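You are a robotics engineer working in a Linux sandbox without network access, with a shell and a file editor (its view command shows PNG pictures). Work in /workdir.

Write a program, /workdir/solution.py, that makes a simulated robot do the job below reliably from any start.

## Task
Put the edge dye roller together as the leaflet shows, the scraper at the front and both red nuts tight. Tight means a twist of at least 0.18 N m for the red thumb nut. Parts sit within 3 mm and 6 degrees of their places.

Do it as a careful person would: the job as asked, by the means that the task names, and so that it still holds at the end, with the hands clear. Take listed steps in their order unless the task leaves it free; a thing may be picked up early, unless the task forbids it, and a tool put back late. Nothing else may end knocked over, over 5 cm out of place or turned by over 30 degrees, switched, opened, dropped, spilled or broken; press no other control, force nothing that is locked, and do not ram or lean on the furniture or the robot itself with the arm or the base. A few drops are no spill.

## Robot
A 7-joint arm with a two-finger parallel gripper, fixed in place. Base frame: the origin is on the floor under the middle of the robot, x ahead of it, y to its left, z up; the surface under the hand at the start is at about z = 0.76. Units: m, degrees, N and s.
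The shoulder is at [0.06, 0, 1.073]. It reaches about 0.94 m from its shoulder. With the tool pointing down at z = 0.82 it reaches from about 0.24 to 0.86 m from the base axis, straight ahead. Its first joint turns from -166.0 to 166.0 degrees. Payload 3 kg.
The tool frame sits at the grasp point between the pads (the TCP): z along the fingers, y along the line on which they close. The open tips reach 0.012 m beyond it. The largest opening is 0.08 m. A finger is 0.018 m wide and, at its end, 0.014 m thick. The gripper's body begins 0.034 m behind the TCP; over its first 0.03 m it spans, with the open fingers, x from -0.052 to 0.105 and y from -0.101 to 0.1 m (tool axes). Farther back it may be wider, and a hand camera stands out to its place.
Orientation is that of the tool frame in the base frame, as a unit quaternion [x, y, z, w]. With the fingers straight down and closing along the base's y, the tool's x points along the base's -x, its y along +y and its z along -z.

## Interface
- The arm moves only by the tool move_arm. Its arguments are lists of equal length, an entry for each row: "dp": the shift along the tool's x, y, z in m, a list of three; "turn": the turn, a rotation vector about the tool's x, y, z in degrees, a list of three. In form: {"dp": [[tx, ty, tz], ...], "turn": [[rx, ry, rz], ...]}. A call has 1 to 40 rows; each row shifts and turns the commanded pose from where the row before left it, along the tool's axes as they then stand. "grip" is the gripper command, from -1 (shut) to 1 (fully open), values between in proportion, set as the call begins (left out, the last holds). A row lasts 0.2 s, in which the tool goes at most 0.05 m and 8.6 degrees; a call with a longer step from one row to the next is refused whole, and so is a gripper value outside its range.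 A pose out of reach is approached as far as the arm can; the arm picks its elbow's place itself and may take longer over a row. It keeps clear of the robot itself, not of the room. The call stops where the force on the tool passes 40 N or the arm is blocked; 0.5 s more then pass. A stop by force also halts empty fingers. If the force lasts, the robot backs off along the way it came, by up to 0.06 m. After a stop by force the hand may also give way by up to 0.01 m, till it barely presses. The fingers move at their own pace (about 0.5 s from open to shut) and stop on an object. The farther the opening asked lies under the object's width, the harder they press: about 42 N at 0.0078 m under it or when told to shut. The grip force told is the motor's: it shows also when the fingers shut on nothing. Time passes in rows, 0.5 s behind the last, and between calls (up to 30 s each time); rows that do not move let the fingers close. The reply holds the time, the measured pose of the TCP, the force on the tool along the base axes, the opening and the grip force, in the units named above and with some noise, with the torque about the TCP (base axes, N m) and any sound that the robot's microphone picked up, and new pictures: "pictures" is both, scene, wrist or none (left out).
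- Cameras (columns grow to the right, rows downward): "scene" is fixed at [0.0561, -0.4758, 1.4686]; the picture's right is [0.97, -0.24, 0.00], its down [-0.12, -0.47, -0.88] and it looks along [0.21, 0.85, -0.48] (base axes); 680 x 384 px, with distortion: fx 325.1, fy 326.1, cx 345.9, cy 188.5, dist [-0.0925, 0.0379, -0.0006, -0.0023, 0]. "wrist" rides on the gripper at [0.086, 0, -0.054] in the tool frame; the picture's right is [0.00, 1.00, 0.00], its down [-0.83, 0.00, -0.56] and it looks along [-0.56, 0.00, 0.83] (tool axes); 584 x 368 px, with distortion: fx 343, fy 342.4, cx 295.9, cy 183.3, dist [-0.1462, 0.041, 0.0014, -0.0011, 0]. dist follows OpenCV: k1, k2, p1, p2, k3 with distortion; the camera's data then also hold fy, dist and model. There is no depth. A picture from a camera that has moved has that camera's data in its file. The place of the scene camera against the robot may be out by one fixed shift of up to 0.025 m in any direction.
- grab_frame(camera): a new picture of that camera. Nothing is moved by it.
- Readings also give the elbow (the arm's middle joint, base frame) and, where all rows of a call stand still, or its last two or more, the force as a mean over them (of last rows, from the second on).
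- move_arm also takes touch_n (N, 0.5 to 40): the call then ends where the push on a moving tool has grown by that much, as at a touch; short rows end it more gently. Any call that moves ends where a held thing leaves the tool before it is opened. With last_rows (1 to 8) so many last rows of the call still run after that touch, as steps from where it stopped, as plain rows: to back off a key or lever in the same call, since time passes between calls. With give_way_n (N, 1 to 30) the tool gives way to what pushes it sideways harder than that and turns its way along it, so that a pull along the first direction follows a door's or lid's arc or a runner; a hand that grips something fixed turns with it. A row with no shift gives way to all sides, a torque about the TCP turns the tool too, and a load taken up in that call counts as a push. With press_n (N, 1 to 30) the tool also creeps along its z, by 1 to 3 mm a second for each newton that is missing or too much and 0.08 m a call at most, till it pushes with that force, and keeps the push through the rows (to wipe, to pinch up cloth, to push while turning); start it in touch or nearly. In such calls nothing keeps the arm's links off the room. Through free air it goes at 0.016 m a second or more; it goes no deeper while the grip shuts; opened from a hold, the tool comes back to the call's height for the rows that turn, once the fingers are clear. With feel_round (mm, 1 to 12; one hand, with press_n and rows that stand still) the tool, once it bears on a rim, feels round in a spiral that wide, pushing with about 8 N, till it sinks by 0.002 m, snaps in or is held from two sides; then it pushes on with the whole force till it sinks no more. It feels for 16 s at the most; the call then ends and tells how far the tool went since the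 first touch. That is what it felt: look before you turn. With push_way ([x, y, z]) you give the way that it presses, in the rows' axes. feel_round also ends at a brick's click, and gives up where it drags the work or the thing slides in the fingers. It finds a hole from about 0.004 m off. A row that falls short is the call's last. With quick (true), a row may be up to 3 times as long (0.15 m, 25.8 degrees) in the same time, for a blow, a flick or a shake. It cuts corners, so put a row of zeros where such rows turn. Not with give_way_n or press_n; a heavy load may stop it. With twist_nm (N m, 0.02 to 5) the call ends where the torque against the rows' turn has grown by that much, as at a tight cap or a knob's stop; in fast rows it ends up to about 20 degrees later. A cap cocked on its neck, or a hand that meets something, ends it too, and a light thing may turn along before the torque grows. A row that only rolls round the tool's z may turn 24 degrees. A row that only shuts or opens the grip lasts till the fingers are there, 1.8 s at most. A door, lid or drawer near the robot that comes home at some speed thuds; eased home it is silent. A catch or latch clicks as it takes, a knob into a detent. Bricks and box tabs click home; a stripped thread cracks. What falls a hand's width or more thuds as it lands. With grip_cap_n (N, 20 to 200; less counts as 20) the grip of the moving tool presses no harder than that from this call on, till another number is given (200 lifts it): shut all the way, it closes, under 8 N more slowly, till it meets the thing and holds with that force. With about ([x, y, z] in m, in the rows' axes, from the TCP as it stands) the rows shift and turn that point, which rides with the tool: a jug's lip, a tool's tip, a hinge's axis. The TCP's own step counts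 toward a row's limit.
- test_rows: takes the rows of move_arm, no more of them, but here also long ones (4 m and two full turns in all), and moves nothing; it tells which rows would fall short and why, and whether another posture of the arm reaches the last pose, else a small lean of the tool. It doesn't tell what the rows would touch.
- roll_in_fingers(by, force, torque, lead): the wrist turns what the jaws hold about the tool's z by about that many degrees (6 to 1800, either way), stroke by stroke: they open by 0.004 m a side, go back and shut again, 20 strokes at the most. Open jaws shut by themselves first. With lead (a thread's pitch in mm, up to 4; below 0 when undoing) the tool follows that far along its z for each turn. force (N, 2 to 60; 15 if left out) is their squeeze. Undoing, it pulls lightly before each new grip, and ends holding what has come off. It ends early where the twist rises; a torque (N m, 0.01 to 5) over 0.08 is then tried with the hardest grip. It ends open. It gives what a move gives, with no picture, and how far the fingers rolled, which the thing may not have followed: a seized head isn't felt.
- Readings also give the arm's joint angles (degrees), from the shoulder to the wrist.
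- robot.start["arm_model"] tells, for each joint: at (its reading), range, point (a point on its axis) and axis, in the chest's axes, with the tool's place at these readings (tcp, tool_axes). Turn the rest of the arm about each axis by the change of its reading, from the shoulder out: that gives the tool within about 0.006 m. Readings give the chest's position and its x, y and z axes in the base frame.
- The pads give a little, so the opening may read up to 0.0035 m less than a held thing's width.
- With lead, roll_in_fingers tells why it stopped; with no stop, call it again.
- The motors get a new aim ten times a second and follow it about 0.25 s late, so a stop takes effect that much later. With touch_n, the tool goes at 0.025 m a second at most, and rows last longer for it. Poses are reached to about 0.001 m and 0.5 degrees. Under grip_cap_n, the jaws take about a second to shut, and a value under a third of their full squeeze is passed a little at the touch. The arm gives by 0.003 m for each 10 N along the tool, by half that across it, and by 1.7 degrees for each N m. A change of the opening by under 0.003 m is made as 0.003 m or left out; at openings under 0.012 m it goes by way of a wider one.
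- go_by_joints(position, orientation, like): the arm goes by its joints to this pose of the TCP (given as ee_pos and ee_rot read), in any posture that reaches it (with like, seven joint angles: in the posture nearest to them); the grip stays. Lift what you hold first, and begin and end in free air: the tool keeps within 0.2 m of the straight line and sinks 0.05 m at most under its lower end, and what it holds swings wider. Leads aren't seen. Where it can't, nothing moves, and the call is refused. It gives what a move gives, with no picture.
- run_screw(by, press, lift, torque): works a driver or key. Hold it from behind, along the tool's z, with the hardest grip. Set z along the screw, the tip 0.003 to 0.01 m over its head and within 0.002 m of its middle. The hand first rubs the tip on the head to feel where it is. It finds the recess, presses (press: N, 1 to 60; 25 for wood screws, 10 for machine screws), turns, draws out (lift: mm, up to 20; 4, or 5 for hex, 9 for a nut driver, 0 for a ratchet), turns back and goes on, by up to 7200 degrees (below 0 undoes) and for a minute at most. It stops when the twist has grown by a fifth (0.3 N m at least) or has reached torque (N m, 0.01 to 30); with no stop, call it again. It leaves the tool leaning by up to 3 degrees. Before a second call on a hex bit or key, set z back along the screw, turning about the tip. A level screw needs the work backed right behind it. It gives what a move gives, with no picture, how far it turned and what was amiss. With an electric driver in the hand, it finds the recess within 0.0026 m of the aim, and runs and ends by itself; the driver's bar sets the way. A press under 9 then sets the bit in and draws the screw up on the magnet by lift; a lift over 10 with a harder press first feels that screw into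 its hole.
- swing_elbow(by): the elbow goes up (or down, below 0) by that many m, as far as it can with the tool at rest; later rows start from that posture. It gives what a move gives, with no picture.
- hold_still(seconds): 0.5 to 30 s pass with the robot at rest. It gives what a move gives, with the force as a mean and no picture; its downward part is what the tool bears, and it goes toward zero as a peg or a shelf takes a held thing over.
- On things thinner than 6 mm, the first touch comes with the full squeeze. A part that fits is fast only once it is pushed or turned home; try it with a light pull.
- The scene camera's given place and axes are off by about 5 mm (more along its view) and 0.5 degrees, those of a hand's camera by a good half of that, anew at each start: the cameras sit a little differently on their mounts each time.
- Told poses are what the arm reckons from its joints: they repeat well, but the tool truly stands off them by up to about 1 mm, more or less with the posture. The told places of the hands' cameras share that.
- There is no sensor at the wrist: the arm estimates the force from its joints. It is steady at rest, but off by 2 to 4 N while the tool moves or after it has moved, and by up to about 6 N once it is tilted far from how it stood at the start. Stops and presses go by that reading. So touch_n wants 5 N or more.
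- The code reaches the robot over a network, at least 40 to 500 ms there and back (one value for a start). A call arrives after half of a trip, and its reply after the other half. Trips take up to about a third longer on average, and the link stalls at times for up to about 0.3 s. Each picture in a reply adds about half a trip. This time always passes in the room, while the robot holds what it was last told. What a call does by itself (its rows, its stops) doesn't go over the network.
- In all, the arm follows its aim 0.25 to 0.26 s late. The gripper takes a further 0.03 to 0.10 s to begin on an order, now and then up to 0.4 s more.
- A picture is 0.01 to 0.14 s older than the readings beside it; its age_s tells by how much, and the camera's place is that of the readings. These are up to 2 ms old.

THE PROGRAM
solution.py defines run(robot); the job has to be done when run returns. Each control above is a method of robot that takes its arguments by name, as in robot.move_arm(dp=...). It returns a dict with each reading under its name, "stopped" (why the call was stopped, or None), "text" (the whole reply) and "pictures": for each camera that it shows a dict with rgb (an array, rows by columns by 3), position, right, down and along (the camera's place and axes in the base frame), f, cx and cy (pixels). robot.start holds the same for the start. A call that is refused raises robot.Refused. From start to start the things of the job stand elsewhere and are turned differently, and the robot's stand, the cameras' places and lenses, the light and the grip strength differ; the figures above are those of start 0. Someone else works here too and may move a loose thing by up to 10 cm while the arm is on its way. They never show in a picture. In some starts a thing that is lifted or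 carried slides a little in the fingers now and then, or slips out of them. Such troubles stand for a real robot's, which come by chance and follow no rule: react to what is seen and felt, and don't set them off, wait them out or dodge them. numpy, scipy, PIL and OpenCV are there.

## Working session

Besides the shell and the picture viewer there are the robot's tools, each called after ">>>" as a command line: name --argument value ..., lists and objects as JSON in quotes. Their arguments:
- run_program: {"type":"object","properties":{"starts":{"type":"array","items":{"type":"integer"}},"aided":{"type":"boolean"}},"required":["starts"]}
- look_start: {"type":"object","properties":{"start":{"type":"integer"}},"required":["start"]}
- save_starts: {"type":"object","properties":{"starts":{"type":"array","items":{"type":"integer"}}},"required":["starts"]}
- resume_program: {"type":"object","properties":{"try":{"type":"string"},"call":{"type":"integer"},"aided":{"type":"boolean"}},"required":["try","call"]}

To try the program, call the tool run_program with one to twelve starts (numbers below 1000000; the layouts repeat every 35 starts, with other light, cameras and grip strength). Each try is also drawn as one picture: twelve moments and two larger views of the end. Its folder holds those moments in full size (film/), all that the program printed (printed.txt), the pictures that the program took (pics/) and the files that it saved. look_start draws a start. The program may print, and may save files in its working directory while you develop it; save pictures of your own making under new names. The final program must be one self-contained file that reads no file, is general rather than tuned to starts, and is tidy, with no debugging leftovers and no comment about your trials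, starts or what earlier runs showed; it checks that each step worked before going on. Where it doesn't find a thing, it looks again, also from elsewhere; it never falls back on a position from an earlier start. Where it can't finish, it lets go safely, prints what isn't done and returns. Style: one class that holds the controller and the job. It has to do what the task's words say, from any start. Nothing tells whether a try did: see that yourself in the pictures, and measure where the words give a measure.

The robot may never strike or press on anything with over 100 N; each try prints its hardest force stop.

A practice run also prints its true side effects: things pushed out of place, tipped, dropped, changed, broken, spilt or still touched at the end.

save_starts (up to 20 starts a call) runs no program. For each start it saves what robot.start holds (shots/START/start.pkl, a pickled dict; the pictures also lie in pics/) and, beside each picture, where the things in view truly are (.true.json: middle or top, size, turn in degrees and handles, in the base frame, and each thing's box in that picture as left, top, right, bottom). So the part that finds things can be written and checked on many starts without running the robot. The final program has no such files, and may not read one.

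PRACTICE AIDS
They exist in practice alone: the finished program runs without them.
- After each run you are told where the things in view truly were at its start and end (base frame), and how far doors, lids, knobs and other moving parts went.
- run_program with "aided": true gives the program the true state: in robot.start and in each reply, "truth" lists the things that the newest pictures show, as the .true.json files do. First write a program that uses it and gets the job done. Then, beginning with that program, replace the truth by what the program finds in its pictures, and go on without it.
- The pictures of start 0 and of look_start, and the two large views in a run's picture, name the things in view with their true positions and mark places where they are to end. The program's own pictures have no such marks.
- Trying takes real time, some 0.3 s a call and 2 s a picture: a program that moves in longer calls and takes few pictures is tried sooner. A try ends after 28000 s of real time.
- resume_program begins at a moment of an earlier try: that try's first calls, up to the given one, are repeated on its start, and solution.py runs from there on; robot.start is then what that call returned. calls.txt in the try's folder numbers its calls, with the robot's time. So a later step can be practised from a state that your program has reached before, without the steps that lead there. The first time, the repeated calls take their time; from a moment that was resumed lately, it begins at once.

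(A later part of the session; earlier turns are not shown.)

```bash
cd /workdir && cat src/a_geometry.py src/b_parts.py
```

```text
from itertools import product
from types import SimpleNamespace as Record

import cv2
import numpy as np
from scipy.spatial.transform import Rotation

X, Y, Z = np.eye(3)


# ---------------------------------------------------------------- poses

def shift(x=0.0, y=0.0, z=0.0):
    pose = np.eye(4)
    pose[:3, 3] = x, y, z
    return pose


def spin(axis, degrees):
    pose = np.eye(4)
    pose[:3, :3] = Rotation.from_rotvec(np.radians(degrees) * np.asarray(axis, float)).as_matrix()
    return pose


def spin_about(point, axis, degrees):
    return shift(*point) @ spin(axis, degrees) @ shift(*-np.asarray(point, float))


def inverse(pose):
    back = np.eye(4)
    back[:3, :3] = pose[:3, :3].T
    back[:3, 3] = -pose[:3, :3].T @ pose[:3, 3]
    return back


def place(pose, points):
    return np.asarray(points, float) @ pose[:3, :3].T + pose[:3, 3]


def place_all(poses, points):
    return points @ poses[:, :3, :3].transpose(0, 2, 1) + poses[:, None, :3, 3]


def unit(vector):
    return vector / np.maximum(np.linalg.norm(vector, axis=-1, keepdims=True), 1e-9)


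def turn_of(matrix):
    """The rotation vector, in degrees."""
    return np.degrees(Rotation.from_matrix(matrix[:3, :3]).as_rotvec())


def offset(first, second):
    """Shift and turn that lead from one pose to another, along the outer axes."""
    return np.r_[second[:3, 3] - first[:3, 3], turn_of(second[:3, :3] @ first[:3, :3].T)]


def nudged(pose, step):
    """The pose after a shift and a turn about its origin, along the outer axes."""
    new = spin(step[3:], 1.0) @ pose
    new[:3, 3] = pose[:3, 3] + step[:3]
    return new


def raised(pose, height):
    return shift(0, 0, height) @ pose


def levelled(pose):
    return shift(*pose[:3, 3]) @ spin(Z, np.degrees(np.arctan2(pose[1, 0], pose[0, 0])))


def dot(a, b):
    return (a * b).sum(-1)


def angle_between(a, b):
    return np.degrees(np.arccos(np.clip(dot(unit(a), unit(b)), -1, 1)))


def wrap(degrees):
    return (degrees + 180.0) % 360.0 - 180.0


# ---------------------------------------------------------------- shapes

def box(x0, x1, y0, y1, z0, z1):
    """A solid as one row: middle, half sizes, and which axes are round."""
    low, high = np.array([x0, y0, z0], float), np.array([x1, y1, z1], float)
    return np.r_[(low + high) / 2, abs(high - low) / 2, 0, 0, 0]


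def post(x, y, radius, z0, z1):
    return np.array([x, y, (z0 + z1) / 2, radius, radius, abs(z1 - z0) / 2, 1, 1, 0])


def axle(radius, x0, x1):
    return np.array([(x0 + x1) / 2, 0, 0, abs(x1 - x0) / 2, radius, radius, 0, 1, 1])


def distance(solids, points):
    """Signed distance from each point to the nearest solid."""
    if not len(solids):
        return np.full(len(points), 1e6)
    half, bent = solids[:, 3:6], solids[:, 6:]
    away = abs(points[:, None] - solids[:, :3])
    radial = np.sqrt((away * away * bent).sum(2, keepdims=True))
    gap = np.where(bent > 0, radial, away) - half
    outside = np.sqrt((np.maximum(gap, 0) ** 2 * (1 - bent / 2)).sum(2))
    return (outside + np.minimum(gap.max(2), 0)).min(1)


def blocked(solids, points, eye, grow):
    """Whether a solid, grown by so much, lies between each point and the eye."""
    half, bent = solids[:, 3:6] + grow, solids[:, 6:]
    start = points[:, None] - solids[:, :3]
    ray = (eye - points)[:, None]
    ray = np.where(abs(ray) < 1e-6, 1e-6, ray)
    one, two = (-half - start) / ray, (half - start) / ray
    enter, leave = np.minimum(one, two).max(2), np.maximum(one, two).min(2)
    a = np.maximum((ray * ray * bent).sum(2), 1e-9)
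    b = (ray * start * bent).sum(2)
    c = (start * start * bent).sum(2) - (half * bent).max(1) ** 2
    square = b * b - a * c
    root = np.sqrt(np.maximum(square, 0))
    is_round = bent.any(1)
    enter = np.where(is_round, np.maximum(enter, (-b - root) / a), enter)
    leave = np.where(is_round, np.minimum(leave, (-b + root) / a), leave)
    return ((np.maximum(enter, 0) < np.minimum(leave, 1)) & (~is_round | (square > 0))).any(1)


def spread(half, step):
    count = max(1, int(round(2 * half / step)))
    return (np.arange(count) + 0.5) / count * 2 - 1


def rims(solid, step):
    """Points along the edges of one solid: place, direction and the two faces' normals."""
    middle, half, bent = solid[:3], solid[3:6], solid[6:]
    rows = []
    for k in range(3):
        along, u, v = np.roll(np.eye(3), -k, axis=0)
        if not bent.any():
            for i, j, s in product((-1, 1), (-1, 1), spread(half[k], step)):
                rows.append([middle + half * (s * along + i * u + j * v), along, i * u, j * v])
        elif not bent[k]:
            for i, s in product((-1, 1), np.pi * spread(max(np.pi * (half @ u), 6 * step), step)):
                out = np.cos(s) * u + np.sin(s) * v
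                rows.append([middle + half * (i * along + out), np.cross(along, out), i * along, out])
    return rows


def skin(solid, step):
    """Points all over the surface of one solid."""
    middle, half, bent = solid[:3], solid[3:6], solid[6:]
    grid = np.array(list(product(*[np.linspace(-1, 1, int(np.ceil(2 * h / step)) + 1) for h in half])))
    grid = grid[abs(grid).max(1) > 0.999]
    if bent.any():
        scale = abs(grid * bent).max(1) / np.maximum(np.linalg.norm(grid * bent, axis=1), 1e-9)
        grid = np.where(bent > 0, grid * scale[:, None], grid)
    return middle + half * grid


def shape(solids, holes=(), blunt=(), step=2.0):
    """A body made of solids, with its sharp edges (none inside the blunt zones), its skin and points under that."""
    solids, holes, blunt = (np.reshape(s, (-1, 9)) for s in (solids, holes, blunt))
    rows = np.array([row for solid in [*solids, *holes] for row in rims(solid, step)])
    filled = 0
    for i, j in product((-0.2, 0.2), repeat=2):
        probe = rows[:, 0] + i * rows[:, 2] + j * rows[:, 3]
        filled = filled + ((distance(solids, probe) < 0) & (distance(holes, probe) > 0))
    rows = rows[(filled % 2 == 1) & (distance(blunt, rows[:, 0]) > 0)]
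    rows = rows[np.sort(np.unique(np.round(rows[:, 0], 1), axis=0, return_index=True)[1])]
    points = np.vstack([skin(solid, 2 * step) for solid in solids])
    points = points[distance(solids, points) > -0.1]
    core = np.vstack([skin(np.r_[s[:3], np.maximum(s[3:6] - 2.5, 0.1), s[6:]], 2 * step) for s in solids])
    middle = (points.min(0) + points.max(0)) / 2
    return Record(solids=solids, blunt=blunt, edges=rows[:, 0], ways=rows[:, 1], faces=rows[:, 2:], step=step,
                  skin=points, core=core[distance(holes, core) > 1.5], middle=middle,
                  radius=np.linalg.norm(points - middle, axis=1).max())


def outline(form, eye):
    """The edges of a shape and the flanks of its round solids: points, directions, and faces turned to the eye."""
    points, ways = [form.edges], [form.ways]
    facing = (dot(form.faces, (eye - form.edges)[:, None]) > 0).sum(1)
    for solid in form.solids[form.solids[:, 6:].any(1)]:
        middle, half, bent = solid[:3], solid[3:6], solid[6:]
        along, radius, toward = 1 - bent, (half * bent).max(), (eye - middle) * bent
        if np.linalg.norm(toward) > 1.5 * radius:
            cos = radius / np.linalg.norm(toward)
            run = spread(half @ along, form.step)[:, None] * half * along
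            for side in (-1, 1):
                out = cos * unit(toward) + side * np.sqrt(1 - cos * cos) * np.cross(along, unit(toward))
                flank = middle + radius * out + run
                flank = flank[distance(form.blunt, flank) > 0]
                points.append(flank)
                ways.append(np.tile(along, (len(flank), 1)))
                facing = np.r_[facing, np.ones(len(flank))]
    return np.vstack(points), np.vstack(ways), facing


# ---------------------------------------------------------------- the kit (mm)

SIDES = (-1, 1)
BASE = shape([box(-74.2, 74.2, -54.3, 54.3, 0, 19.3), box(-72, 72, -52, 52, 19, 19.8),
              *[box(-32.5, 32.5, 39 * s, 42.4 * s, 19.8, 24.6) for s in SIDES],
              *[box(29.2 * s, 32.5 * s, -39, 39, 19.8, 24.6) for s in SIDES],
              *[post(42 * s, 20, 2.85, 19.8, 81.5) for s in SIDES], *[post(42 * s, 20, 2, 80, 82.3) for s in SIDES],
              *[post(42 * s, -20, 2.4, 19.8, 39.5) for s in SIDES], *[post(42 * s, -20, 2, 39, 40.1) for s in SIDES]],
             blunt=[box(-80, 80, -60, 60, -1, 4), box(-50, 50, 10, 30, 80, 82), box(-50, 50, -30, -10, 38, 39.8),
                    *[box(70 * s, 73 * s, -53, 53, 18, 21) for s in SIDES],
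                    *[box(-73, 73, 50 * s, 53 * s, 18, 21) for s in SIDES]], step=2.5)
TANK = shape([box(-28, 28, -38, 38, 1.5, 3.5), box(-26.5, 26.5, -36.5, 36.5, 0, 2),
              *[box(25 * s, 28 * s, -38, 38, 3, 30) for s in SIDES],
              *[box(-25, 25, 35 * s, 38 * s, 3, 30) for s in SIDES],
              *[box(20.2 * s, 25 * s, y - 0.8, y + 0.8, 3, 30) for s in SIDES for y in (-28.5, -21.7)]],
             blunt=[box(-24.5, 24.5, -33, -18, 0, 27), box(-27, 27, -37, 37, -1, 2)])
SCRAPER = shape([box(-24, 24, -1.5, 1.5, 0, 38)])
BLOCK = shape([box(-6.9, 6.9, -29.9, 29.9, 0, 33), *[box(-6.9, 6.9, 3.5 * s, 29.9 * s, 32, 43.8) for s in SIDES]],
              holes=[post(0, 20 * s, 3.45, 0, 43.8) for s in SIDES], blunt=[box(-8, 8, -6, 6, 40, 45)])
ROLLER = shape([axle(21.85, -8, 8), axle(4.95, -32.2, 32.2), axle(2.85, -50, 50)])
PLATE = shape([*[box(10.3 * s, 54.9 * s, -30, 30, 0, 3.9) for s in SIDES],
               *[box(-11, 11, 22.4 * s, 30 * s, 0, 3.9) for s in SIDES], box(12.4, 23.4, -29.8, 29.8, 3, 15.7)],
              holes=[post(42 * s, 20, 3.6, 0, 3.9) for s in SIDES])
NUT = shape([post(0, 0, 13.8, 14.1, 24.9), post(0, 0, 6.8, 0, 15)], holes=[post(0, 0, 3.1, 0, 24.9)], step=1.5)


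# In the base's frame: x along the board, y away from the lettered front, z up from the board's top.
BOARD = box(-310, 310, -135, 75, -9, 0)
BENCH_TOP = -9.0
SPOTS = np.array(list(product(np.arange(-372.0, 340, 3), np.arange(-171.0, 110, 3))))
BENCH_HEIGHT = 760.0
APPROACH = 40.0
RELEASE = 8.0
NUT_OPENING = 37.6
PLATE_TOP = 68.0
THREAD = 6.0
PITCH = 1.0
TWIST = 0.22
NUT_GRIP = 30
CHEST = np.array([0, 0, 1.073])
HOLDERS = shape([*[box(-288, -232, -90 + 2 * s, -90 + 7 * s, 0, 12) for s in SIDES],
                 *[box(170 + 36 * i, 170 + 44 * i, -85 + 3.5 * j, -85 + 12 * j, 0, 28) for i in SIDES for j in SIDES],
                 *[box(170 + 36 * i, 170 + 44 * i, -90, -80, 0, 22) for i in SIDES]])
# The tops of board and bench are set 3 mm low here, since the fingertips may go down till they touch them.
ROOM = Record(middle=np.zeros(3), radius=2000.0, solids=np.array([
    box(-310, 310, -135, 75, -20, -3), box(-900, 900, -175, 900, -60, BENCH_TOP - 3),
    box(-900, -90, 95, 900, BENCH_TOP, 50), box(-90, 900, 130, 900, BENCH_TOP, 28),
    box(340, 900, -110, 200, BENCH_TOP, 265)]))

# Colours as ranges of log red/green, log blue/green and log brightness, each less that of the board's wood.
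SURE, LIKELY = 0.55, 0.45
USUAL_WOOD = np.array([0.05, -0.19, -0.45])
WOOD = [(-0.1, 0.14), (-0.16, 0.09), (-0.7, 0.6)]
GREEN = [(-0.8, -0.24), (-0.02, 0.25), (-1.1, 0.3)]


def resting(form, turn=np.eye(4), period=360):
    """A way to lie on a flat top, and the turn about the vertical after which it looks the same."""
    middle = place(turn, form.middle)
    return shift(-middle[0], -middle[1], -place(turn, form.skin)[:, 2].min()) @ turn, period


def grasps(form, axis, width, pivots, rank=0.0, step=2.0):
    """Tool poses in a part's frame that close along an axis, from all round it and to all depths.

    The deeper and the more centrally the pads hold the part, the lower is a grasp's cost."""
    start = Y if abs(axis @ Z) > 0.5 else -Z
    frame = np.eye(4)
    frame[:3, :3] = np.c_[np.cross(axis, start), axis, start]
    leans = np.array([spin(axis, lean) @ frame for lean in range(0, 360, 6)])
    backs = np.array([shift(0, 0, -back) for back in np.arange(-10, 21, step)])
    tools = np.concatenate([(shift(*pivot) @ leans[:, None] @ backs).reshape(-1, 4, 4) for pivot in pivots])
    pad = np.array(list(product(np.arange(-8.5, 9, 1.7), [width / 2 - 1.2], np.arange(-9.5, 12, 1.5))))
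    holds = np.all([distance(form.solids, place_all(tools, pad * (1, s, 1)).reshape(-1, 3)) < 0 for s in SIDES], 0)
    holds = holds.reshape(len(tools), -1)
    area, depth = 2.5 * holds.sum(1), (holds * (12 - pad[:, 2])).max(1)
    askew = np.linalg.norm(np.cross(form.middle - tools[:, :3, 3], tools[:, :3, 2]), axis=1)
    costs = rank + 150 / (depth + 3) + 150 / (area + 3) + 0.12 * askew
    return [Record(tool=tool @ half, width=width, cost=cost)
            for tool, cost in zip(tools[area > 0], costs[area > 0]) for half in HALF_TURN]


def kind_of(name, form, colour, rests, holds, twins, seats, lead, slides_home=0.0, coloured=None):
    """A kind of part: lead is how high over its seat it first meets the others, and it may be let go slides_home short."""
    return Record(name=name, form=form, colour=colour, rests=rests, twins=twins, seats=seats, lead=lead,
                  slides_home=slides_home, coloured=form.core if coloured is None else coloured, grasps=holds,
                  tools=np.array([grasp.tool for grasp in holds]), costs=np.array([grasp.cost for grasp in holds]))


SAME, HALF_TURN = [np.eye(4)], [np.eye(4), spin(Z, 180)]
BASE_KIND = kind_of("base", BASE, GREEN, [resting(BASE)], [], SAME, [], 0)
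KINDS = [
    kind_of("dye tank", TANK, [(-0.22, -0.02), (0.05, 0.26), (-0.85, 0.7)],
            [resting(TANK), resting(TANK, spin(X, 90))],
            grasps(TANK, X, 56, product([0], (0, -12, 12), [18]))
            + grasps(TANK, Y, 76, [(0, 0, 18)], 8)
            + grasps(TANK, Y, 3, [(0, 36.5, 18), (0, -36.5, 18)], 4)
            + grasps(TANK, X, 3, [(26.5 * s, 0, 18) for s in SIDES], 4),
            SAME, [shift(0, 0, 20)], 5),
    kind_of("scraper", SCRAPER, [(0.25, 1.1), (-1.3, 0.0), (-2.0, 0.4)],
            [resting(SCRAPER, period=180), resting(SCRAPER, spin(X, 90), 180)],
            grasps(SCRAPER, X, 48, product([0], [0], (8, 19, 30)), step=1.0)
            + grasps(SCRAPER, Y, 3, product((0, -13, 13), [0], [30]), 10),
            [half @ spin_about((0, 0, 19), X, a) for half in HALF_TURN for a in (0, 180)], [shift(0, -25.1, 24.3)], 26, 9),
    kind_of("bearing block", BLOCK, [(-0.45, 0.05), (-0.06, 0.42), (-3.5, -0.6)],
            [resting(BLOCK, period=180), resting(BLOCK, spin(Y, 90))],
            grasps(BLOCK, X, 14, product([0], (-16, 0, 16), [30])) + grasps(BLOCK, Y, 60, product([0], [0], (16, 30))),
            HALF_TURN, [shift(42 * s, 0, 20) for s in SIDES], 62),
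    kind_of("roller", ROLLER, [(-0.02, 0.34), (-1.8, -0.25), (-1.4, 0.6)],
            [resting(ROLLER, period=180), resting(ROLLER, spin(Y, 23))],
            grasps(ROLLER, X, 16, [(0, 0, 0)], step=1.0),
            [half @ spin(X, a) for half in HALF_TURN for a in range(0, 360, 6)], [shift(0, 0, 56)], 11,
            coloured=ROLLER.core[np.hypot(*ROLLER.core[:, 1:].T) > 12]),
    kind_of("fence plate", PLATE, [(-0.25, -0.02), (0.09, 0.33), (-0.3, 1.0)],
            [resting(PLATE)],
            grasps(PLATE, Y, 60, product((14, 18, 22), [0], [8]), step=1.0)
            + grasps(PLATE, X, 11, product([17.9], (0, -14, 14), [10]), 3),
            SAME, [shift(0, 0, 64)], 18),
    kind_of("thumb nut", NUT, [(0.33, 1.6), (-0.2, 0.45), (-2.2, 0.5)],
            [resting(NUT, period=1), resting(NUT, spin(X, 90))],
            [grasp for a in range(0, 180, 20) for grasp in grasps(NUT, spin(Z, a)[:3, 0], 27.6, [(0, 0, 19.5)], step=3.0)],
            [spin(Z, a) for a in range(0, 360, 20)], [shift(42 * s, 20, PLATE_TOP + THREAD) for s in SIDES], 8.5)]
THUMB_NUT = KINDS[-1]


def finger_solids(width):
    gap = width / 2
    return np.array([solid for s in SIDES for solid in (
        box(-9, 9, s * gap, s * (gap + 14), -6, 12), box(-10, 10, s * (gap + 3), s * (gap + 21), -18, -6),
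        box(-11, 11, s * (gap + 3), s * (gap + 27), -34, -18))])


FINGER_SKIN = np.vstack([skin(solid, 4) for solid in finger_solids(0)[3:]])
PALM_SKIN = np.vstack([skin(box(-32, 32, -102, 102, -48, -34), 5), skin(box(-50, 32, -102, 102, -126, -48), 14),
                       skin(box(66, 106, -16, 16, -76, -34), 8), skin(post(0, 0, 60, -260, -126), 30)])


HAND_CORNERS = np.array([*product((-9, 9), (-16, 16), [12]), *product((-32, 32), (-102, 102), [-34]),
                         *product([-50], (-102, 102), [-48]), (106, 0, -34)])


def hand_skin(width):
    finger = FINGER_SKIN + (0, width / 2, 0)
    return np.vstack([finger, finger * (1, -1, 1), PALM_SKIN])


def fingers_at(tool, width):
    return Record(pose=tool, form=Record(solids=finger_solids(width), middle=np.zeros(3), radius=width / 2 + 46))


def clearance(points, bodies, enough=20.0):
    """The least distance from the points to the bodies, counted up to what is enough."""
    least = enough
    for body in bodies:
        local = place(inverse(body.pose), points)
        local = local[np.linalg.norm(local - body.form.middle, axis=1) < body.form.radius + enough]
        if len(local):
            least = min(least, distance(body.form.solids, local).min())
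    return least


def tightness(room):
    """The cost of having only so much room round the hand."""
    return 20 / min(room, 8) - 2.5 if room > 1.5 else np.inf


def is_close(form, first, second):
    """Whether two poses of a part are the same, for the purposes of the job."""
    moved = np.linalg.norm(place(first, form.middle) - place(second, form.middle))
    return moved < 2.5 and np.linalg.norm(offset(first, second)[3:]) < 5
```

```bash
cd /workdir && cat src/c_vision.py src/d_search.py
```

```text
# ---------------------------------------------------------------- pictures

def make_view(picture, hand=()):
    """A picture freed of its lens distortion, with its camera's pose and the hand that shows in it."""
    rows, columns = picture["rgb"].shape[:2]
    focus, margin = picture["f"], np.array([40, 24])
    centre = np.array([picture["cx"], picture["cy"]])
    lens = np.array([[focus, 0, centre[0]], [0, picture.get("fy", focus), centre[1]], [0, 0, 1]])
    plain = np.array([[focus, 0, centre[0] + margin[0]], [0, focus, centre[1] + margin[1]], [0, 0, 1]])
    size = (int(columns + 2 * margin[0]), int(rows + 2 * margin[1]))
    u, v = cv2.initUndistortRectifyMap(lens, np.array(picture.get("dist", np.zeros(5)), float), None,
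                                       plain, size, cv2.CV_32FC1)
    rgb = cv2.remap(picture["rgb"].astype(np.float32), u, v, cv2.INTER_CUBIC, borderMode=cv2.BORDER_REPLICATE)
    rgb = np.clip(rgb, 0, 255)
    told = shift(*1000 * np.asarray(picture["position"]))
    told[:3, :3] = Rotation.from_matrix(np.c_[picture["right"], picture["down"], picture["along"]]).as_matrix()
    valid = (u > 3) & (u < columns - 4) & (v > 3) & (v < rows - 4)
    return Record(rgb=rgb, tone=cv2.GaussianBlur(16 * np.sqrt(rgb + 8), (0, 0), 0.6), focus=focus,
                  valid=valid.astype(np.float32), centre=centre + margin, told=told, pose=told, hand=hand)


def project(view, points):
    local = (points - view.pose[:3, 3]) @ view.pose[:3, :3]
    return view.centre + view.focus * local[..., :2] / np.maximum(local[..., 2:], 1.0)


def sample(image, pixels):
    """The image at pixels of any array shape; zero outside it."""
    flat = np.clip(pixels.reshape(-1, 2), -9, 9999).astype(np.float32)
    padded = np.vstack([flat, np.zeros((1024 - len(flat) % 1024, 2), np.float32)]).reshape(-1, 1024, 2)
    values = cv2.remap(image, padded, None, cv2.INTER_LINEAR)
    return values.reshape(-1, *image.shape[2:])[:len(flat)].reshape(*pixels.shape[:-1], *image.shape[2:])


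def in_sight(view, points, bodies):
    """Which of the points lie in the picture with no body and no finger before them."""
    seen = sample(view.valid, project(view, points)) > 0.99
    eye = view.pose[:3, 3]
    for body, grow in [(b, -0.25) for b in bodies] + [(b, 1.0) for b in view.hand]:
        back = inverse(body.pose)
        local, local_eye = place(back, points), place(back, eye)
        ray, to_middle = local_eye - local, body.form.middle - local
        share = np.clip((to_middle * ray).sum(1) / (ray * ray).sum(1), 0, 1)
        near = seen & (np.linalg.norm(to_middle - share[:, None] * ray, axis=1) < body.form.radius + 2)
        if near.any():
            seen[near] = ~blocked(body.form.solids, local[near], local_eye, grow)
    return seen


def visible_edges(view, body, others):
    points, ways, facing = outline(body.form, place(inverse(body.pose), view.pose[:3, 3]))
    world = place(body.pose, points)
    across = np.linalg.norm(np.cross(unit(world - view.pose[:3, 3]), ways @ body.pose[:3, :3].T), axis=1)
    seen = in_sight(view, world, [body, *others]) & (across > 0.25)
    return points[seen], ways[seen], facing[seen] == 2


def match_edges(view, body, others, reach):
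    """For each visible edge point, the steps in the picture within so many pixels across that edge."""
    points, ways, crease = visible_edges(view, body, others)
    pixels = project(view, place(body.pose, points))
    along = unit(project(view, place(body.pose, points + 0.5 * ways)) - pixels)
    normals = along[:, ::-1] * (-1, 1)
    steps = np.arange(-reach - 1.5, reach + 1.6, 0.5)
    grid = pixels[:, None] + steps[:, None] * normals[:, None]
    lanes = [sample(view.tone, grid + side * along[:, None]) for side in (-1.2, 0, 1.2)]
    profile = sum(lanes) / 3
    slope = np.linalg.norm(profile[:, 2:] - profile[:, :-2], axis=2)
    askew = np.linalg.norm(lanes[2] - lanes[0], axis=2)[:, 2:-2] / 2.4
    before, peak, after = slope[:, :-2], slope[:, 1:-1], slope[:, 2:]
    where = steps[2:-2] + 0.25 * (before - after) / np.minimum(before - 2 * peak + after, -1e-6)
    strength = np.clip(peak - 1.5 * askew - 2.0, 0, None) * ((peak >= before) & (peak > after))
    best = np.argsort(-strength, axis=1)[:, :5]
    strength = np.take_along_axis(strength, best, 1)
    hue_step = np.take_along_axis(np.log(profile[:, 4:] / profile[:, :-4]).std(2), best, 1) * crease[:, None]
    weights = strength / (strength + 8) * np.exp(-np.square(hue_step / 0.08))
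    return Record(view=view, body=body, points=points, normals=normals, weights=weights, worth=1 - 0.5 * crease,
                  lines=(pixels * normals).sum(1)[:, None] + np.take_along_axis(where, best, 1))


def edge_errors(match, blur):
    """How far each edge point is from its likely step, the trust in that, and the pull of a shift on it."""
    view = match.view
    world = place(match.body.pose, match.points)
    pixels = project(view, world)
    gaps = match.lines - (pixels * match.normals).sum(1)[:, None]
    odds = match.weights * np.exp(-0.5 * np.minimum((gaps / blur) ** 2, 60))
    total = odds.sum(1) + 1e-12
    depth = (world - view.pose[:3, 3]) @ view.pose[:3, 2]
    pull = np.c_[view.focus * match.normals, -((pixels - view.centre) * match.normals).sum(1)]
    return (odds * gaps).sum(1) / total, total / (total + 0.2), pull / depth[:, None] @ view.pose[:3, :3].T, world


def prior(pose, sigmas, axes=np.eye(3)):
    """A belief that a body is near a pose: three shifts and three turns along the given axes."""
    both = np.kron(np.eye(2), axes[:3, :3])
    return pose, both @ np.diag(1 / np.square(sigmas)) @ both.T


def fit(beliefs, views, others=(), reaches=(6, 3, 2), mount=None):
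    """Move the bodies, and the camera on its mount if one is given, till their edges lie on the pictures'."""
    bodies = [body for body, _ in beliefs]
    size = 6 * len(bodies) + 6
    for reach in reaches:
        matches = [(k, match_edges(view, body, [b for b in [*bodies, *others] if b is not body], reach))
                   for view in views for k, body in enumerate(bodies)]
        for blur in np.geomspace(0.6 * reach, max(0.22 * reach, 0.5), 5):
            normal, right = np.zeros((size, size)), np.zeros(size)
            for k, match in matches:
                error, trust, pull, world = edge_errors(match, blur)
                rows = np.zeros((len(error), size))
                lever = np.radians(np.cross(world - match.body.pose[:3, 3], pull))
                rows[:, 6 * k:6 * k + 6] = np.c_[pull, lever]
                if mount is not None:
                    camera, axes = match.view.pose, match.view.told[:3, :3]
                    rows[:, -6:] = -np.c_[pull @ axes, np.radians(np.cross(world - camera[:3, 3], pull)) @ axes]
                weighted = rows.T * trust / (1.0 + blur * blur)
                normal += weighted @ rows
                right += weighted @ error
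            blocks = [(belief, body.pose) for body, belief in beliefs]
            blocks.append((prior(np.eye(4), (3, 3, 3, 0.4, 0.4, 0.4)), np.eye(4) if mount is None else mount))
            for k, ((expected, firmness), pose) in enumerate(blocks):
                normal[6 * k:6 * k + 6, 6 * k:6 * k + 6] += firmness
                right[6 * k:6 * k + 6] += firmness @ offset(pose, expected)
            step = np.linalg.solve(normal, right).reshape(-1, 6)
            for body, change in zip(bodies, step):
                body.pose = nudged(body.pose, change)
            if mount is not None:
                mount = nudged(mount, step[-1])
                for view in views:
                    view.pose = view.told @ mount
    return mount


def edge_share(body, views, others=(), blur=0.8):
    """How well the pictures bear out the body's visible edges, from 0 to 1."""
    matches = [match_edges(view, body, others, 2) for view in views]
    found = sum(edge_errors(match, blur)[1] @ match.worth for match in matches)
    return found / (sum(match.worth.sum() for match in matches) + 5)


def best_fit(form, starts, sigmas, views, others, axes=np.eye(3), reaches=(8, 5, 3, 2, 2)):
    """Fit a shape from each start, given as a pose and a handicap: the best result's edge share and pose."""
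    trials = []
    for pose, handicap in starts:
        body = Record(form=form, pose=pose)
        fit([(body, prior(pose, sigmas, axes))], views, others, reaches)
        share = edge_share(body, views, others)
        trials.append((share - handicap, share, body.pose))
    return max(trials, key=lambda trial: trial[0])[1:]


def hues(rgb):
    red, green, blue = np.moveaxis(rgb + 4, -1, 0)
    return np.log(np.stack([red / green, blue / green, (red + green + blue) / 765], -1))


def wood_colour(view, base):
    """The colour of the board in this picture, against which all others are judged."""
    spots = place(base, [(x, y, 0) for x in range(-300, 301, 6) for y in range(-128, 70, 6)])
    colours = hues(sample(view.rgb, project(view, spots[in_sight(view, spots, [])])))
    colours = colours[likeness(colours - USUAL_WOOD, WOOD) > 0.5]
    return np.median(colours, 0) if len(colours) > 40 else USUAL_WOOD


def likeness(colours, ranges):
    low, high = np.transpose(ranges)
    inside = np.minimum(colours - low, high - colours) / (0.05, 0.05, 0.2)
    return np.clip(0.5 + inside, 0, 1).prod(-1).astype(np.float32)


def colour_map(view, ranges):
    return likeness(hues(cv2.GaussianBlur(view.rgb, (0, 0), 0.8)) - view.wood, ranges) * view.valid


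def grain_map(view):
    """The direction of the picture's edges as a doubled angle, spread over a few pixels."""
    du, dv = (cv2.Sobel(view.tone, cv2.CV_32F, *order, scale=0.25) for order in ((1, 0), (0, 1)))
    uu, vv, uv = (du * du).sum(2), (dv * dv).sum(2), (du * dv).sum(2)
    grain = np.dstack([vv - uu, -2 * uv]) / (uu + vv + 300)[..., None]
    return cv2.GaussianBlur(grain * view.valid[..., None], (0, 0), 1.8)


def thinned(points, count):
    return points[np.random.default_rng(0).permutation(len(points))[:count]]


def lying_poses(form, rest, spots):
    """The poses of a part put down on the spots: on the board, on the bench, or leaning from one to the other."""
    poses = np.tile(rest, (len(spots), 1, 1))
    poses[:, :2, 3] += spots
    skin_points = place(rest, form.skin)
    foot = skin_points[skin_points[:, 2] < 2]
    beyond = abs(spots - BOARD[:2]) - BOARD[3:5]
    for k, side in product((0, 1), SIDES):
        out, over = side * np.eye(3)[k], beyond[:, k]
        here = (beyond.argmax(1) == k) & (side * (spots[:, k] - BOARD[k]) > 0) & (over > 0)
        leaning = here & (over < (-foot @ out).max()) & ((foot @ out).max() > 15)
        poses[here & ~leaning, 2, 3] += BENCH_TOP
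        for gap in np.unique(over[leaning]):
            tilt = np.degrees(np.arcsin(-BENCH_TOP / (gap + (foot @ out).max())))
            rows = leaning & (over == gap)
            poses[rows] = spin_about(out * (side * BOARD[k] + BOARD[3 + k]), np.cross(Z, out), tilt) @ poses[rows]
    return poses


def over_views(views, poses, point, others, score):
    """The geometric mean of a score over those views in which each pose is in sight, less where these are few."""
    total, count = np.ones(len(poses)), np.zeros(len(poses))
    for k, view in enumerate(views):
        seen = in_sight(view, place_all(poses, point[None])[:, 0], others)
        if seen.any():
            total[seen] *= np.maximum(score(k, view, poses[seen]), 0.01)
            count[seen] += 1
    return total ** (1 / np.maximum(count, 1)) * (count + 0.2) / (count + 0.5) * (count > 0)


def scorers(kind, views, others):
    """Two ways to score poses of a kind of part: by its colour, and by its outline as well."""
    form = kind.form
    colours = [colour_map(view, kind.colour) for view in views]
    grains = [grain_map(view) for view in views]
    ring = np.array([(np.cos(a), np.sin(a)) for a in np.arange(0, 6.28, np.pi / 6)])

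    def by_colour(poses, inside=thinned(kind.coloured, 24)):
        return over_views(views, poses, form.middle, others,
                          lambda k, view, some: sample(colours[k], project(view, place_all(some, inside))).mean(1))

    def by_outline(poses):
        eyes = [place(inverse(poses[0]), poses[0, :3, 3] + 1e3 * Z + 400 * way) for way in (X, Y, -X, -Y)]
        edges, ways, _ = outline(form, np.mean(eyes, 0) + 1)
        faces = np.vstack([form.faces, np.tile(poses[0, 2, :3], (len(edges) - len(form.faces), 2, 1))])
        picked = thinned(np.arange(len(edges)), 160)
        picked = picked[~np.all([blocked(form.solids, edges[picked], eye, -0.25) for eye in eyes], 0)][:80]
        edges, ways, faces = edges[picked], ways[picked], faces[picked]

        def score(k, view, some):
            toward = np.einsum("nji,nj->ni", some[:, :3, :3], view.pose[:3, 3] - some[:, :3, 3]) - form.middle
            facing = (np.einsum("mfi,ni->nmf", faces, toward) > 0).any(2)
            pixels = project(view, place_all(some, edges))
            u, v = unit(project(view, place_all(some, edges + ways)) - pixels).transpose(2, 0, 1)
            match = dot(sample(grains[k], pixels), np.dstack([u * u - v * v, 2 * u * v]))
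            around = np.take_along_axis(pixels, (pixels @ ring.T).argmax(1)[..., None], 1) + 5 * ring
            return dot(match, facing) / (facing.sum(1) + 1) * (1 - sample(colours[k], around).mean(1))

        return over_views(views, poses, form.middle, others, score)

    return by_colour, by_outline


def likeliest(form, batches, by_colour, by_outline, count, per_place):
    """The best poses out of batches that each share one orientation, none too like a better one."""
    found = []
    for poses in batches:
        tint = by_colour(poses)
        good = np.argsort(-tint)[:max(60, 40000 // per_place ** 4)]
        poses, tint = poses[good[tint[good] > 0.25]], tint[good[tint[good] > 0.25]]
        if len(poses):
            score = tint * by_outline(poses)
            found += [(score[i], poses[i]) for i in np.argsort(-score)[:max(2, 600 // per_place ** 2)]]
    best = []
    for score, pose in sorted(found, key=lambda entry: -entry[0]):
        if len(best) == count or score < max(0.015, 0.35 * best[0][0] if best else 0):
            break
        rivals = [other for _, other in best if np.linalg.norm(place(pose, form.middle) - place(other, form.middle)) < 20]
        if len(rivals) < per_place and all(np.linalg.norm(offset(pose, other)[3:]) > 80 / per_place for other in rivals):
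            best.append((score, pose))
    return [pose for _, pose in best]


def lying_guesses(kind, rest, period, views, board, spots):
    """The likeliest poses of a part that rests in one way somewhere on the spots."""
    by_colour, by_outline = scorers(kind, views, [])
    spots = spots[by_colour(board @ lying_poses(kind.form, rest, spots)) > 0.08]
    batches = (board @ lying_poses(kind.form, spin(Z, yaw) @ rest, spots) for yaw in np.arange(0, period, 7.5))
    return likeliest(kind.form, batches, by_colour, by_outline, 6, 2) if len(spots) else []


def tumbled_guesses(kind, views, board, spots, others):
    """The likeliest poses of a part that may lie in any way, on anything, where its colour shows most."""
    by_colour, by_outline = scorers(kind, views, others)
    middle = kind.form.middle
    points = place(board, [(x, y, z) for x, y in spots[::2] for z in range(-6, 100, 4)])
    poses = np.tile(shift(*-middle), (len(points), 1, 1))
    poses[:, :3, 3] += points
    ball = middle + Rotation.random(24, 0).apply(np.resize(thinned(kind.coloured, 24), (24, 3)) - middle)
    tint = by_colour(poses, ball)
    turns = [spin(vector, 1) @ shift(*-middle) for vector in
             Rotation.random(max(300, 2400 // len(kind.twins)), 0).as_rotvec(degrees=True)]
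    for _ in range(3):
        gap = np.linalg.norm(points - points[tint.argmax()], axis=1)
        near = points[np.argsort(-tint * (gap < 30))[:200]]
        if tint.max() > 0.12:
            moves = np.tile(np.eye(4), (len(near), 1, 1))
            moves[:, :3, 3] = near
            yield likeliest(kind.form, (moves @ turn for turn in turns), by_colour, by_outline, 12, 6)
        tint = tint * (gap > 1.3 * kind.form.radius + 10)


def quality(body, views, others):
    """How well the pictures bear out a part at its pose, by edges and by colour."""
    inside = place(body.pose, thinned(body.kind.coloured, 60))
    tints = [likeness(hues(sample(view.rgb, project(view, inside[in_sight(view, inside, others)]))) - view.wood,
                      body.kind.colour) for view in views]
    tints = np.concatenate(tints)
    return edge_share(body, views, others, 1.1) * min(1.0, 1.5 * tints.sum() / (len(tints) + 3))


def rough_base(view, bench):
    """Where a green slab lies in the middle of a long wooden board, facing the robot: (score, pose)."""
    green, wood = colour_map(view, GREEN), colour_map(view, WOOD)
    spots = np.array(list(product(np.arange(-1000, 1000, 8.0), np.arange(-1000, 1000, 8.0), [bench + 20])))
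    spots = spots[(abs(np.hypot(*spots[:, :2].T) - 650) < 350) & (sample(green, project(view, spots)) > 0.5)]
    slab = np.array([(x, y, 8) for x in (-64, -32, 0, 32, 64) for y in (-44, -15, 15, 44)])
    rim = np.array([(x * s, y, -11) for s in SIDES for x in (92, 140, 190, 240, 285) for y in (-115, -70, -20, 30, 58)])
    rim = np.vstack([rim, [(x, y, -11) for x in (-50, 0, 50) for y in (-115, -85)]])
    best = (0.0, None)
    for yaw in range(0, 360, 5):
        turn = spin(Z, yaw)
        here = spots[spots @ turn[:3, 1] > 0]
        if len(here):
            score = sample(green, project(view, here[:, None] + place(turn, slab))).mean(1) ** 2
            score *= sample(wood, project(view, here[:, None] + place(turn, rim))).mean(1)
            if score.max() > best[0]:
                best = (score.max(), shift(*here[score.argmax()] - 11 * Z) @ turn)
    return best
```

```bash
cd /workdir && cat src/e_robot.py src/f_find.py
```

```text
# ---------------------------------------------------------------- the controller and the job

class Mishap(Exception):
    """A step did not go as planned."""


class DyeRollerJob:
    """Finds the kit on its board and puts it together in the leaflet's order."""

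    def __init__(self, robot):
        self.robot = robot
        self.read(robot.start)
        model = robot.start["arm_model"]
        joints = 1000 * (np.array(model["point"]) + robot.start.get("chest position", CHEST))
        tip = 1000 * (np.array(model["tcp"]) + robot.start.get("chest position", CHEST))
        self.shoulder = joints[1]
        self.upper_arm, self.forearm = (np.linalg.norm(joints[3] - joints[k]) for k in (1, 5))
        self.forearm_dip = angle_between(joints[5] - joints[3], np.array(model["axis"][4]))
        self.hand_length = (tip - joints[5]) @ model["axis"][6]
        self.wrist_offset = np.linalg.norm(np.cross(tip - joints[5], model["axis"][6]))
        self.roll_range = model["range"][6]
        self.camera_on_tool = inverse(self.tool) @ make_view(robot.start["pictures"]["wrist"]).told
        self.camera_samples = 1
        self.mount = np.eye(4)
        self.board = None
        self.base = None
        self.fixtures = []
        self.parts = []
        self.held = None
        self.shunned = []

    # ------------------------------------------------------------ moving

    def read(self, reply):
        self.reply = reply
        self.tool = shift(*1000 * np.array(reply["ee_pos"]))
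        self.tool[:3, :3] = Rotation.from_quat(reply["ee_rot"]).as_matrix()
        self.width = 1000 * reply["gripper_width"]
        self.force = np.array(reply["wrist_force"])
        return reply["stopped"]

    def posture(self, tool):
        """Spare reach in mm, the last joint's angle, and how far the wrist's joints are from their limits."""
        down = tool[..., :3, 2]
        link = flange = tool[..., :3, 3] - self.hand_length * down - self.shoulder
        for _ in range(4):
            out = unit(link - dot(link, down)[..., None] * down)
            wrist = flange - self.wrist_offset * out
            span = np.linalg.norm(wrist, axis=-1)
            bend = np.arccos(np.minimum(1, (self.forearm ** 2 + span ** 2 - self.upper_arm ** 2) / (2 * self.forearm * span)))
            dip, side = bend[..., None] + np.radians(self.forearm_dip), unit(np.cross(Z, wrist))
            link = unit(np.cos(dip) * wrist + np.sin(dip) * np.cross(side, wrist))
        low, high = self.roll_range
        middle = (low + high) / 2
        roll = middle + wrap(np.degrees(np.arctan2(dot(out, tool[..., :3, 1]), -dot(out, tool[..., :3, 0]))) - middle)
        pitch, swivel = angle_between(link, down), angle_between(np.cross(out, down), side)
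        free = np.min([roll - low, high - roll, pitch - 5, 170 - pitch, 135 - swivel, (span - 300) / 3], 0)
        return self.upper_arm + self.forearm - span, roll, free

    def reaches(self, tool, spare=2.5, free=10):
        posture = self.posture(tool)
        return (posture[0] >= spare) & (posture[2] >= free)

    def glide(self, start, end, step=45.0):
        """Poses along a straight line, rolling the way round that the last joint allows."""
        hinge = np.cross(start[:3, 2], end[:3, 2])
        swing = unit(hinge) * angle_between(start[:3, 2], end[:3, 2])
        twist = turn_of(inverse(spin(swing, 1) @ start) @ end)[2]
        bearings = [np.degrees(np.arctan2(*(pose[:3, 3] - self.shoulder)[1::-1])) for pose in (start, end)]
        expected = self.posture(end)[1] - self.posture(start)[1] - wrap(bearings[1] - bearings[0])
        twist += 360 * round((expected - twist) / 360)
        way = end[:3, 3] - start[:3, 3]
        count = int(np.ceil(max(np.linalg.norm(way) / step, np.hypot(np.linalg.norm(swing), twist) / 8.2, 1)))
        return [nudged(start, t * np.r_[way, swing]) @ spin(Z, t * twist) for t in np.arange(1, count + 1) / count]

    def follow(self, poses, **options):
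        """Run the tool through the poses; tell why it stopped, if it did."""
        before = self.tool
        for first in range(0, len(poses), 40):
            steps = []
            for pose in poses[first:first + 40]:
                steps.append(inverse(before) @ pose)
                before = pose
            stopped = self.read(self.robot.move_arm(dp=[(s[:3, 3] / 1000).tolist() for s in steps],
                                                    turn=[turn_of(s).tolist() for s in steps], **options))
            if stopped:
                log("   stopped:", stopped[:110], self.force)
            if self.held and not self.grips(self.held.grasp):
                raise Mishap(f"the {self.held.kind.name} slipped out of the fingers")
            if stopped:
                return stopped
        return None

    def go(self, target, step=45.0, **options):
        return self.follow(self.glide(self.tool, target, step), **options)

    def settle(self, target, within=0.3, tries=5):
        """Work the tool through its joints' dead band onto the target."""
        for _ in range(tries):
            error = offset(self.tool, target)
            if np.linalg.norm(error[:3]) < within and np.linalg.norm(error[3:]) < 1.2 * within:
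                break
            self.follow([nudged(self.tool, 0.7 * error), nudged(self.tool, 0.7 * error)])

    def set_fingers(self, width, **options):
        width = min(width, 80)
        for _ in range(2):
            self.follow([self.tool], grip=float(width / 40 - 1), **options)
            if width <= 0 or abs(self.width - width) < 3.5:
                break

    def grips(self, grasp):
        return max(grasp.width - 4.5, 0.7) < self.width < grasp.width + 2.5

    def others(self, part):
        return [self.base] + [other for other in self.parts if other is not part]

    def obstacles(self, *but):
        return [body for body in self.fixtures + self.others(None) if all(body is not other for other in but)]

    def room_along(self, poses, width, *but):
        """The least clearance of the hand, and of what it holds, over the poses."""
        points = hand_skin(width)
        if self.held:
            points = np.vstack([points, place(self.held.in_hand, self.held.form.skin)])
        bodies = self.obstacles(self.held, *but)
        return min(clearance(place(pose, points), bodies) for pose in poses)

    def route(self, target):
        """A clear way to the target: straight, over the top, or by way of the board's front."""
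        if self.board is None:
            return self.glide(self.tool, target)
        needed = min(14, self.room_along([self.tool, target], self.width) - 1.5)
        for by_porch, height in product((False, True), (80, 110, 140, 170) if self.held else (140, 180)):
            level = self.board[2, 3] + height
            up, over = (raised(pose, max(0, level - pose[2, 3])) for pose in (self.tool, target))
            porch = self.on_board(0, -90, height)
            turning = [nudged(pose, np.r_[porch - pose[:3, 3], 0, 0, 0]) for pose in (up, over) if by_porch]
            poses = [self.tool]
            for stop in (up, *turning, over, target):
                if np.linalg.norm(offset(poses[-1], stop)) > 0.05 or stop is target:
                    poses += self.glide(poses[-1], stop, 20.0 if self.held else 35.0)
            if self.reaches(np.array(poses[1:]), 0.5, 2).all() and self.room_along(poses, self.width) >= needed:
                return poses[1:]
        return None

    def travel(self, target, poses=None):
        poses = poses or self.route(target)
        if poses is None:
            raise Mishap("no clear way for the hand")
        stopped = self.follow(poses)
        if stopped or np.linalg.norm(offset(self.tool, target)) > 8:
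            raise Mishap(f"the hand did not get there ({stopped})")

    # ------------------------------------------------------------ looking

    def snap(self):
        """A picture from the hand's camera, taken at rest."""
        self.follow([self.tool], pictures="wrist")
        view = make_view(self.reply["pictures"]["wrist"])
        self.camera_samples += 1
        self.camera_on_tool = nudged(self.camera_on_tool,
                                     offset(self.camera_on_tool, inverse(self.tool) @ view.told) / self.camera_samples)
        view.pose = view.told @ self.mount
        view.tool = view.told @ inverse(self.camera_on_tool)
        view.hand = [fingers_at(view.tool, self.width)]
        view.wood = USUAL_WOOD if self.board is None else wood_colour(view, self.board)
        return view

    def look_at(self, target, span, toward=-Z, along=None):
        """A picture of the target from about that far and that direction, its long side along a given line."""
        outward = unit((target - self.shoulder) * (1, 1, 0))
        roll_now = self.posture(self.tool)[1]
        options = []
        for lean, roll in product((0, 10, 20, 30, 45), range(0, 360, 15)):
            axis = unit(unit(toward) + np.tan(np.radians(lean)) * outward)
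            camera = shift(*target - span * axis)
            right = unit(np.cross(axis, outward))
            camera[:3, :3] = np.c_[right, np.cross(axis, right), axis]
            camera = camera @ spin(Z, roll)
            tool = camera @ inverse(self.camera_on_tool)
            spare, roll_then, free = self.posture(tool)
            if spare > 10 and free > 18:
                askew = 0 if along is None else 90 - abs(90 - angle_between(camera[:3, 0], along))
                sideways = abs(tool[2, 1]) * 15
                options.append((lean + 0.6 * angle_between(tool[:3, 2], -Z) + 0.5 * askew + sideways
                                + 0.03 * abs(roll_then - roll_now), tool))
        for _, tool in sorted(options, key=lambda option: option[0])[:30]:
            poses = (self.board is None or self.room_along([tool], self.width) >= 15) and self.route(tool)
            if poses:
                self.travel(tool, poses)
                return self.snap()
        raise Mishap("no place to look from")

    def on_board(self, x, y, z):
        return place(self.board, (x, y, z))

    def set_board(self, pose):
        self.board = pose
        self.fixtures = [Record(form=form, pose=pose) for form in (HOLDERS, ROOM)]

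    def set_base(self, pose):
        """Take a new measure of the base's place, for the seated parts too."""
        self.base = Record(form=BASE, pose=levelled(pose))
        for part in self.parts:
            if part.seat is not None:
                part.pose = self.base.pose @ part.seat

    def find_base(self):
        """Find the base in the first pictures, or else by looking round, and measure it."""
        views = [make_view(picture) for picture in self.robot.start["pictures"].values()]
        for heading in (30, -10, 70, -50, 110, -90, None):
            for view in views:
                view.wood = USUAL_WOOD
            score, rough = max((rough_base(view, BENCH_HEIGHT) for view in views), key=lambda found: found[0])
            if score > 0.3 and self.measure_base(rough):
                return
            if heading is not None:
                self.go(shift(0, 0, max(0, 1120 - self.tool[2, 3])) @ self.tool)
                self.travel(spin(Z, heading) @ shift(500, 0, 1120) @ spin(Y, 174))
                views = [self.snap(), make_view(self.robot.grab_frame(camera="scene")["pictures"]["scene"])]
        raise Mishap("the base was not found")

    def measure_base(self, rough):
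        """Fit the base, and with it the camera's true place on the hand, in pictures from several sides."""
        view = self.look_at(rough[:3, 3], 420, -Z + 0.3 * rough[:3, 1], rough[:3, 0])
        score, rough = rough_base(view, BENCH_HEIGHT)
        if score < 0.3:
            return False
        view.wood = wood_colour(view, rough)
        spots = np.array(list(product(np.arange(-27.0, 28, 3), repeat=2)))
        starts = [(pose, 0) for pose in lying_guesses(BASE_KIND, *resting(BASE), [view], rough, spots)
                  if pose[:3, 1] @ rough[:3, 1] > 0.8]
        if not starts:
            return False
        self.set_base(best_fit(BASE, starts, (6, 6, 4, 0.2, 0.2, 4), [view], [])[1])
        self.set_board(self.base.pose)
        views = [view] + [self.look_at(self.on_board(0, 0, 30), 230, self.board[:3, :3] @ toward)
                          for toward in ((0, 0.8, -1), (0.6, 0.2, -1), (0, 0, -1), (-0.6, 0.2, -1))]
        for reaches in ((12, 8, 5), (4, 3, 2, 2)):
            belief = prior(levelled(self.base.pose), (6, 6, 4, 0.02, 0.02, 3))
            self.mount = fit([(self.base, belief)], views, (), reaches, self.mount)
        self.set_board(levelled(self.base.pose))
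        share = edge_share(self.base, views[1:])
        log("base", self.base.pose[:3, 3], turn_of(self.base.pose), "mount", offset(np.eye(4), self.mount), share)
        if share < 0.4:
            self.board, self.mount = None, np.eye(4)
        return self.board is not None

    def track_base(self, view):
        """Follow the base's small shifts by one more picture; tell whether it was seen in its place."""
        share, pose = best_fit(BASE, [(self.base.pose, 0)], (1.5, 1.5, 0.7, 0.1, 0.1, 0.4), [view], self.parts,
                               reaches=(10, 6, 3, 2, 2))
        log("  base", share, offset(self.base.pose, pose))
        if share > 0.35:
            self.set_base(pose)
        return share > 0.35

    def check_base(self):
        """Make sure of the base's place, and look for it on the board if it has been pushed away."""
        axes = self.board[:3, :3]
        if not self.track_base(self.look_at(place(self.base.pose, 30 * Z), 260, axes @ (0, 0.2, -1))):
            views = [self.look_at(self.on_board(70 * side, -20, 0), 330, axes @ (0, 0.15, -1), axes[:, 0]) for side in SIDES]
            starts = [(pose, 0) for pose in lying_guesses(BASE_KIND, *resting(BASE), views, self.board, SPOTS)]
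            share, pose = best_fit(BASE, starts + [(self.base.pose, 0)], (6, 6, 2, 0.1, 0.1, 4), views, [])
            log("BASE SOUGHT", share, offset(self.base.pose, pose))
            if share > 0.3:
                self.set_base(pose)

    # ------------------------------------------------------------ finding the parts

    def candidates(self, kind, views, spots, thorough):
        """Groups of poses in which the pictures may show a part of this kind, the likeliest first."""
        others = self.others(None)
        if thorough:
            groups, sigmas = tumbled_guesses(kind, views, self.board, spots, others), (5, 5, 5, 10, 10, 10)
        else:
            groups = (lying_guesses(kind, *rest, views, self.board, spots) for rest in kind.rests)
            sigmas = (4, 4, 2, 2, 2, 4)
        for poses in groups:
            found = [Record(kind=kind, form=kind.form, pose=pose, seat=None) for pose in poses]
            for body in found:
                fit([(body, prior(body.pose, sigmas))], views, others, (9, 7, 5, 3, 2) if thorough else (5, 3, 2))
                body.quality = quality(body, views, others)
            yield sorted(found, key=lambda body: -body.quality)

    def is_free(self, body):
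        """Whether nothing else that is known takes up this part's place."""
        return clearance(place(body.pose, body.form.core), self.obstacles(body)) > -1.5

    def missing(self, kind):
        return len(kind.seats) - sum(part.kind is kind for part in self.parts)

    def pick_out(self, kinds, views, spots, thorough=False):
        """Add those of the missing parts that the pictures show; doubtful ones get a closer look."""
        doubtful = []
        for kind in filter(self.missing, kinds):
            for group in self.candidates(kind, views, spots, thorough):
                for body in group:
                    if self.missing(kind) and self.is_free(body):
                        if body.quality > SURE:
                            self.parts.append(body)
                        elif body.quality > 0.5 * SURE:
                            doubtful.append(body)
                if not self.missing(kind):
                    break
        for body in sorted(doubtful, key=lambda body: -body.quality)[:4]:
            if self.missing(body.kind) and self.is_free(body) and self.inspect(body):
                self.parts.append(body)
        for part in self.parts:
            if part.seat is None:
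                log("  ", part.kind.name, offset(np.eye(4), inverse(self.board) @ part.pose), round(part.quality, 2))

    def survey(self):
        """Look the board over, from other places if need be, till all parts are known."""
        axes = self.board[:3, :3]
        for y, pitch, span in ((-40, 0.15, 310), (-80, -0.1, 260), (0, 0.6, 260)):
            if any(map(self.missing, KINDS)):
                views = [self.look_at(self.on_board(x, y, 0), span, axes @ (lean, pitch, -1), axes[:, 0])
                         for x, lean in ((-270, 0.1), (-150, -0.2), (40, 0), (210, 0))]
                self.pick_out(KINDS, views, SPOTS)
                self.pick_out(KINDS, views, SPOTS, thorough=True)

    def inspect(self, part):
        """Measure a loose part from near by and from two sides, which way round too; tell whether it is there."""
        middle = place(part.pose, part.form.middle)
        outward = unit((middle - self.shoulder) * (1, 1, 0))
        views = [self.look_at(middle, 190, -Z + 0.25 * outward + 0.3 * side * np.cross(Z, outward)) for side in SIDES]
        starts = [(part.pose, 0)] + [(part.pose @ spin_about(part.form.middle, axis, 180), handicap)
                                     for axis, handicap in ((Z, 0.01), (X, 0.04), (Y, 0.04))]
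        pose = best_fit(part.form, starts, (4, 4, 2, 3, 3, 4), views, self.others(part))[1]
        part.quality = quality(Record(kind=part.kind, form=part.form, pose=pose), views, self.others(part))
        log("inspect", part.kind.name, part.quality, offset(part.pose, pose))
        if part.quality > LIKELY:
            part.pose = pose
        return part.quality > LIKELY

    def lose(self, part):
        """Forget where a part was, and look for it round that place."""
        self.parts = self.others(part)[1:]
        last = place(inverse(self.board) @ part.pose, part.form.middle) * (1, 1, 0)
        axes, near = self.board[:3, :3], SPOTS[np.linalg.norm(SPOTS - last[:2], axis=1) < 160]
        views = [self.look_at(self.on_board(*last), 300, axes @ (*lean, -1), axes[:, 0])
                 for lean in ((-0.4, 0.1), (0, 0.45), (0.4, 0.1))]
        self.pick_out([part.kind], views, near)
        self.pick_out([part.kind], views, near, thorough=True)
```

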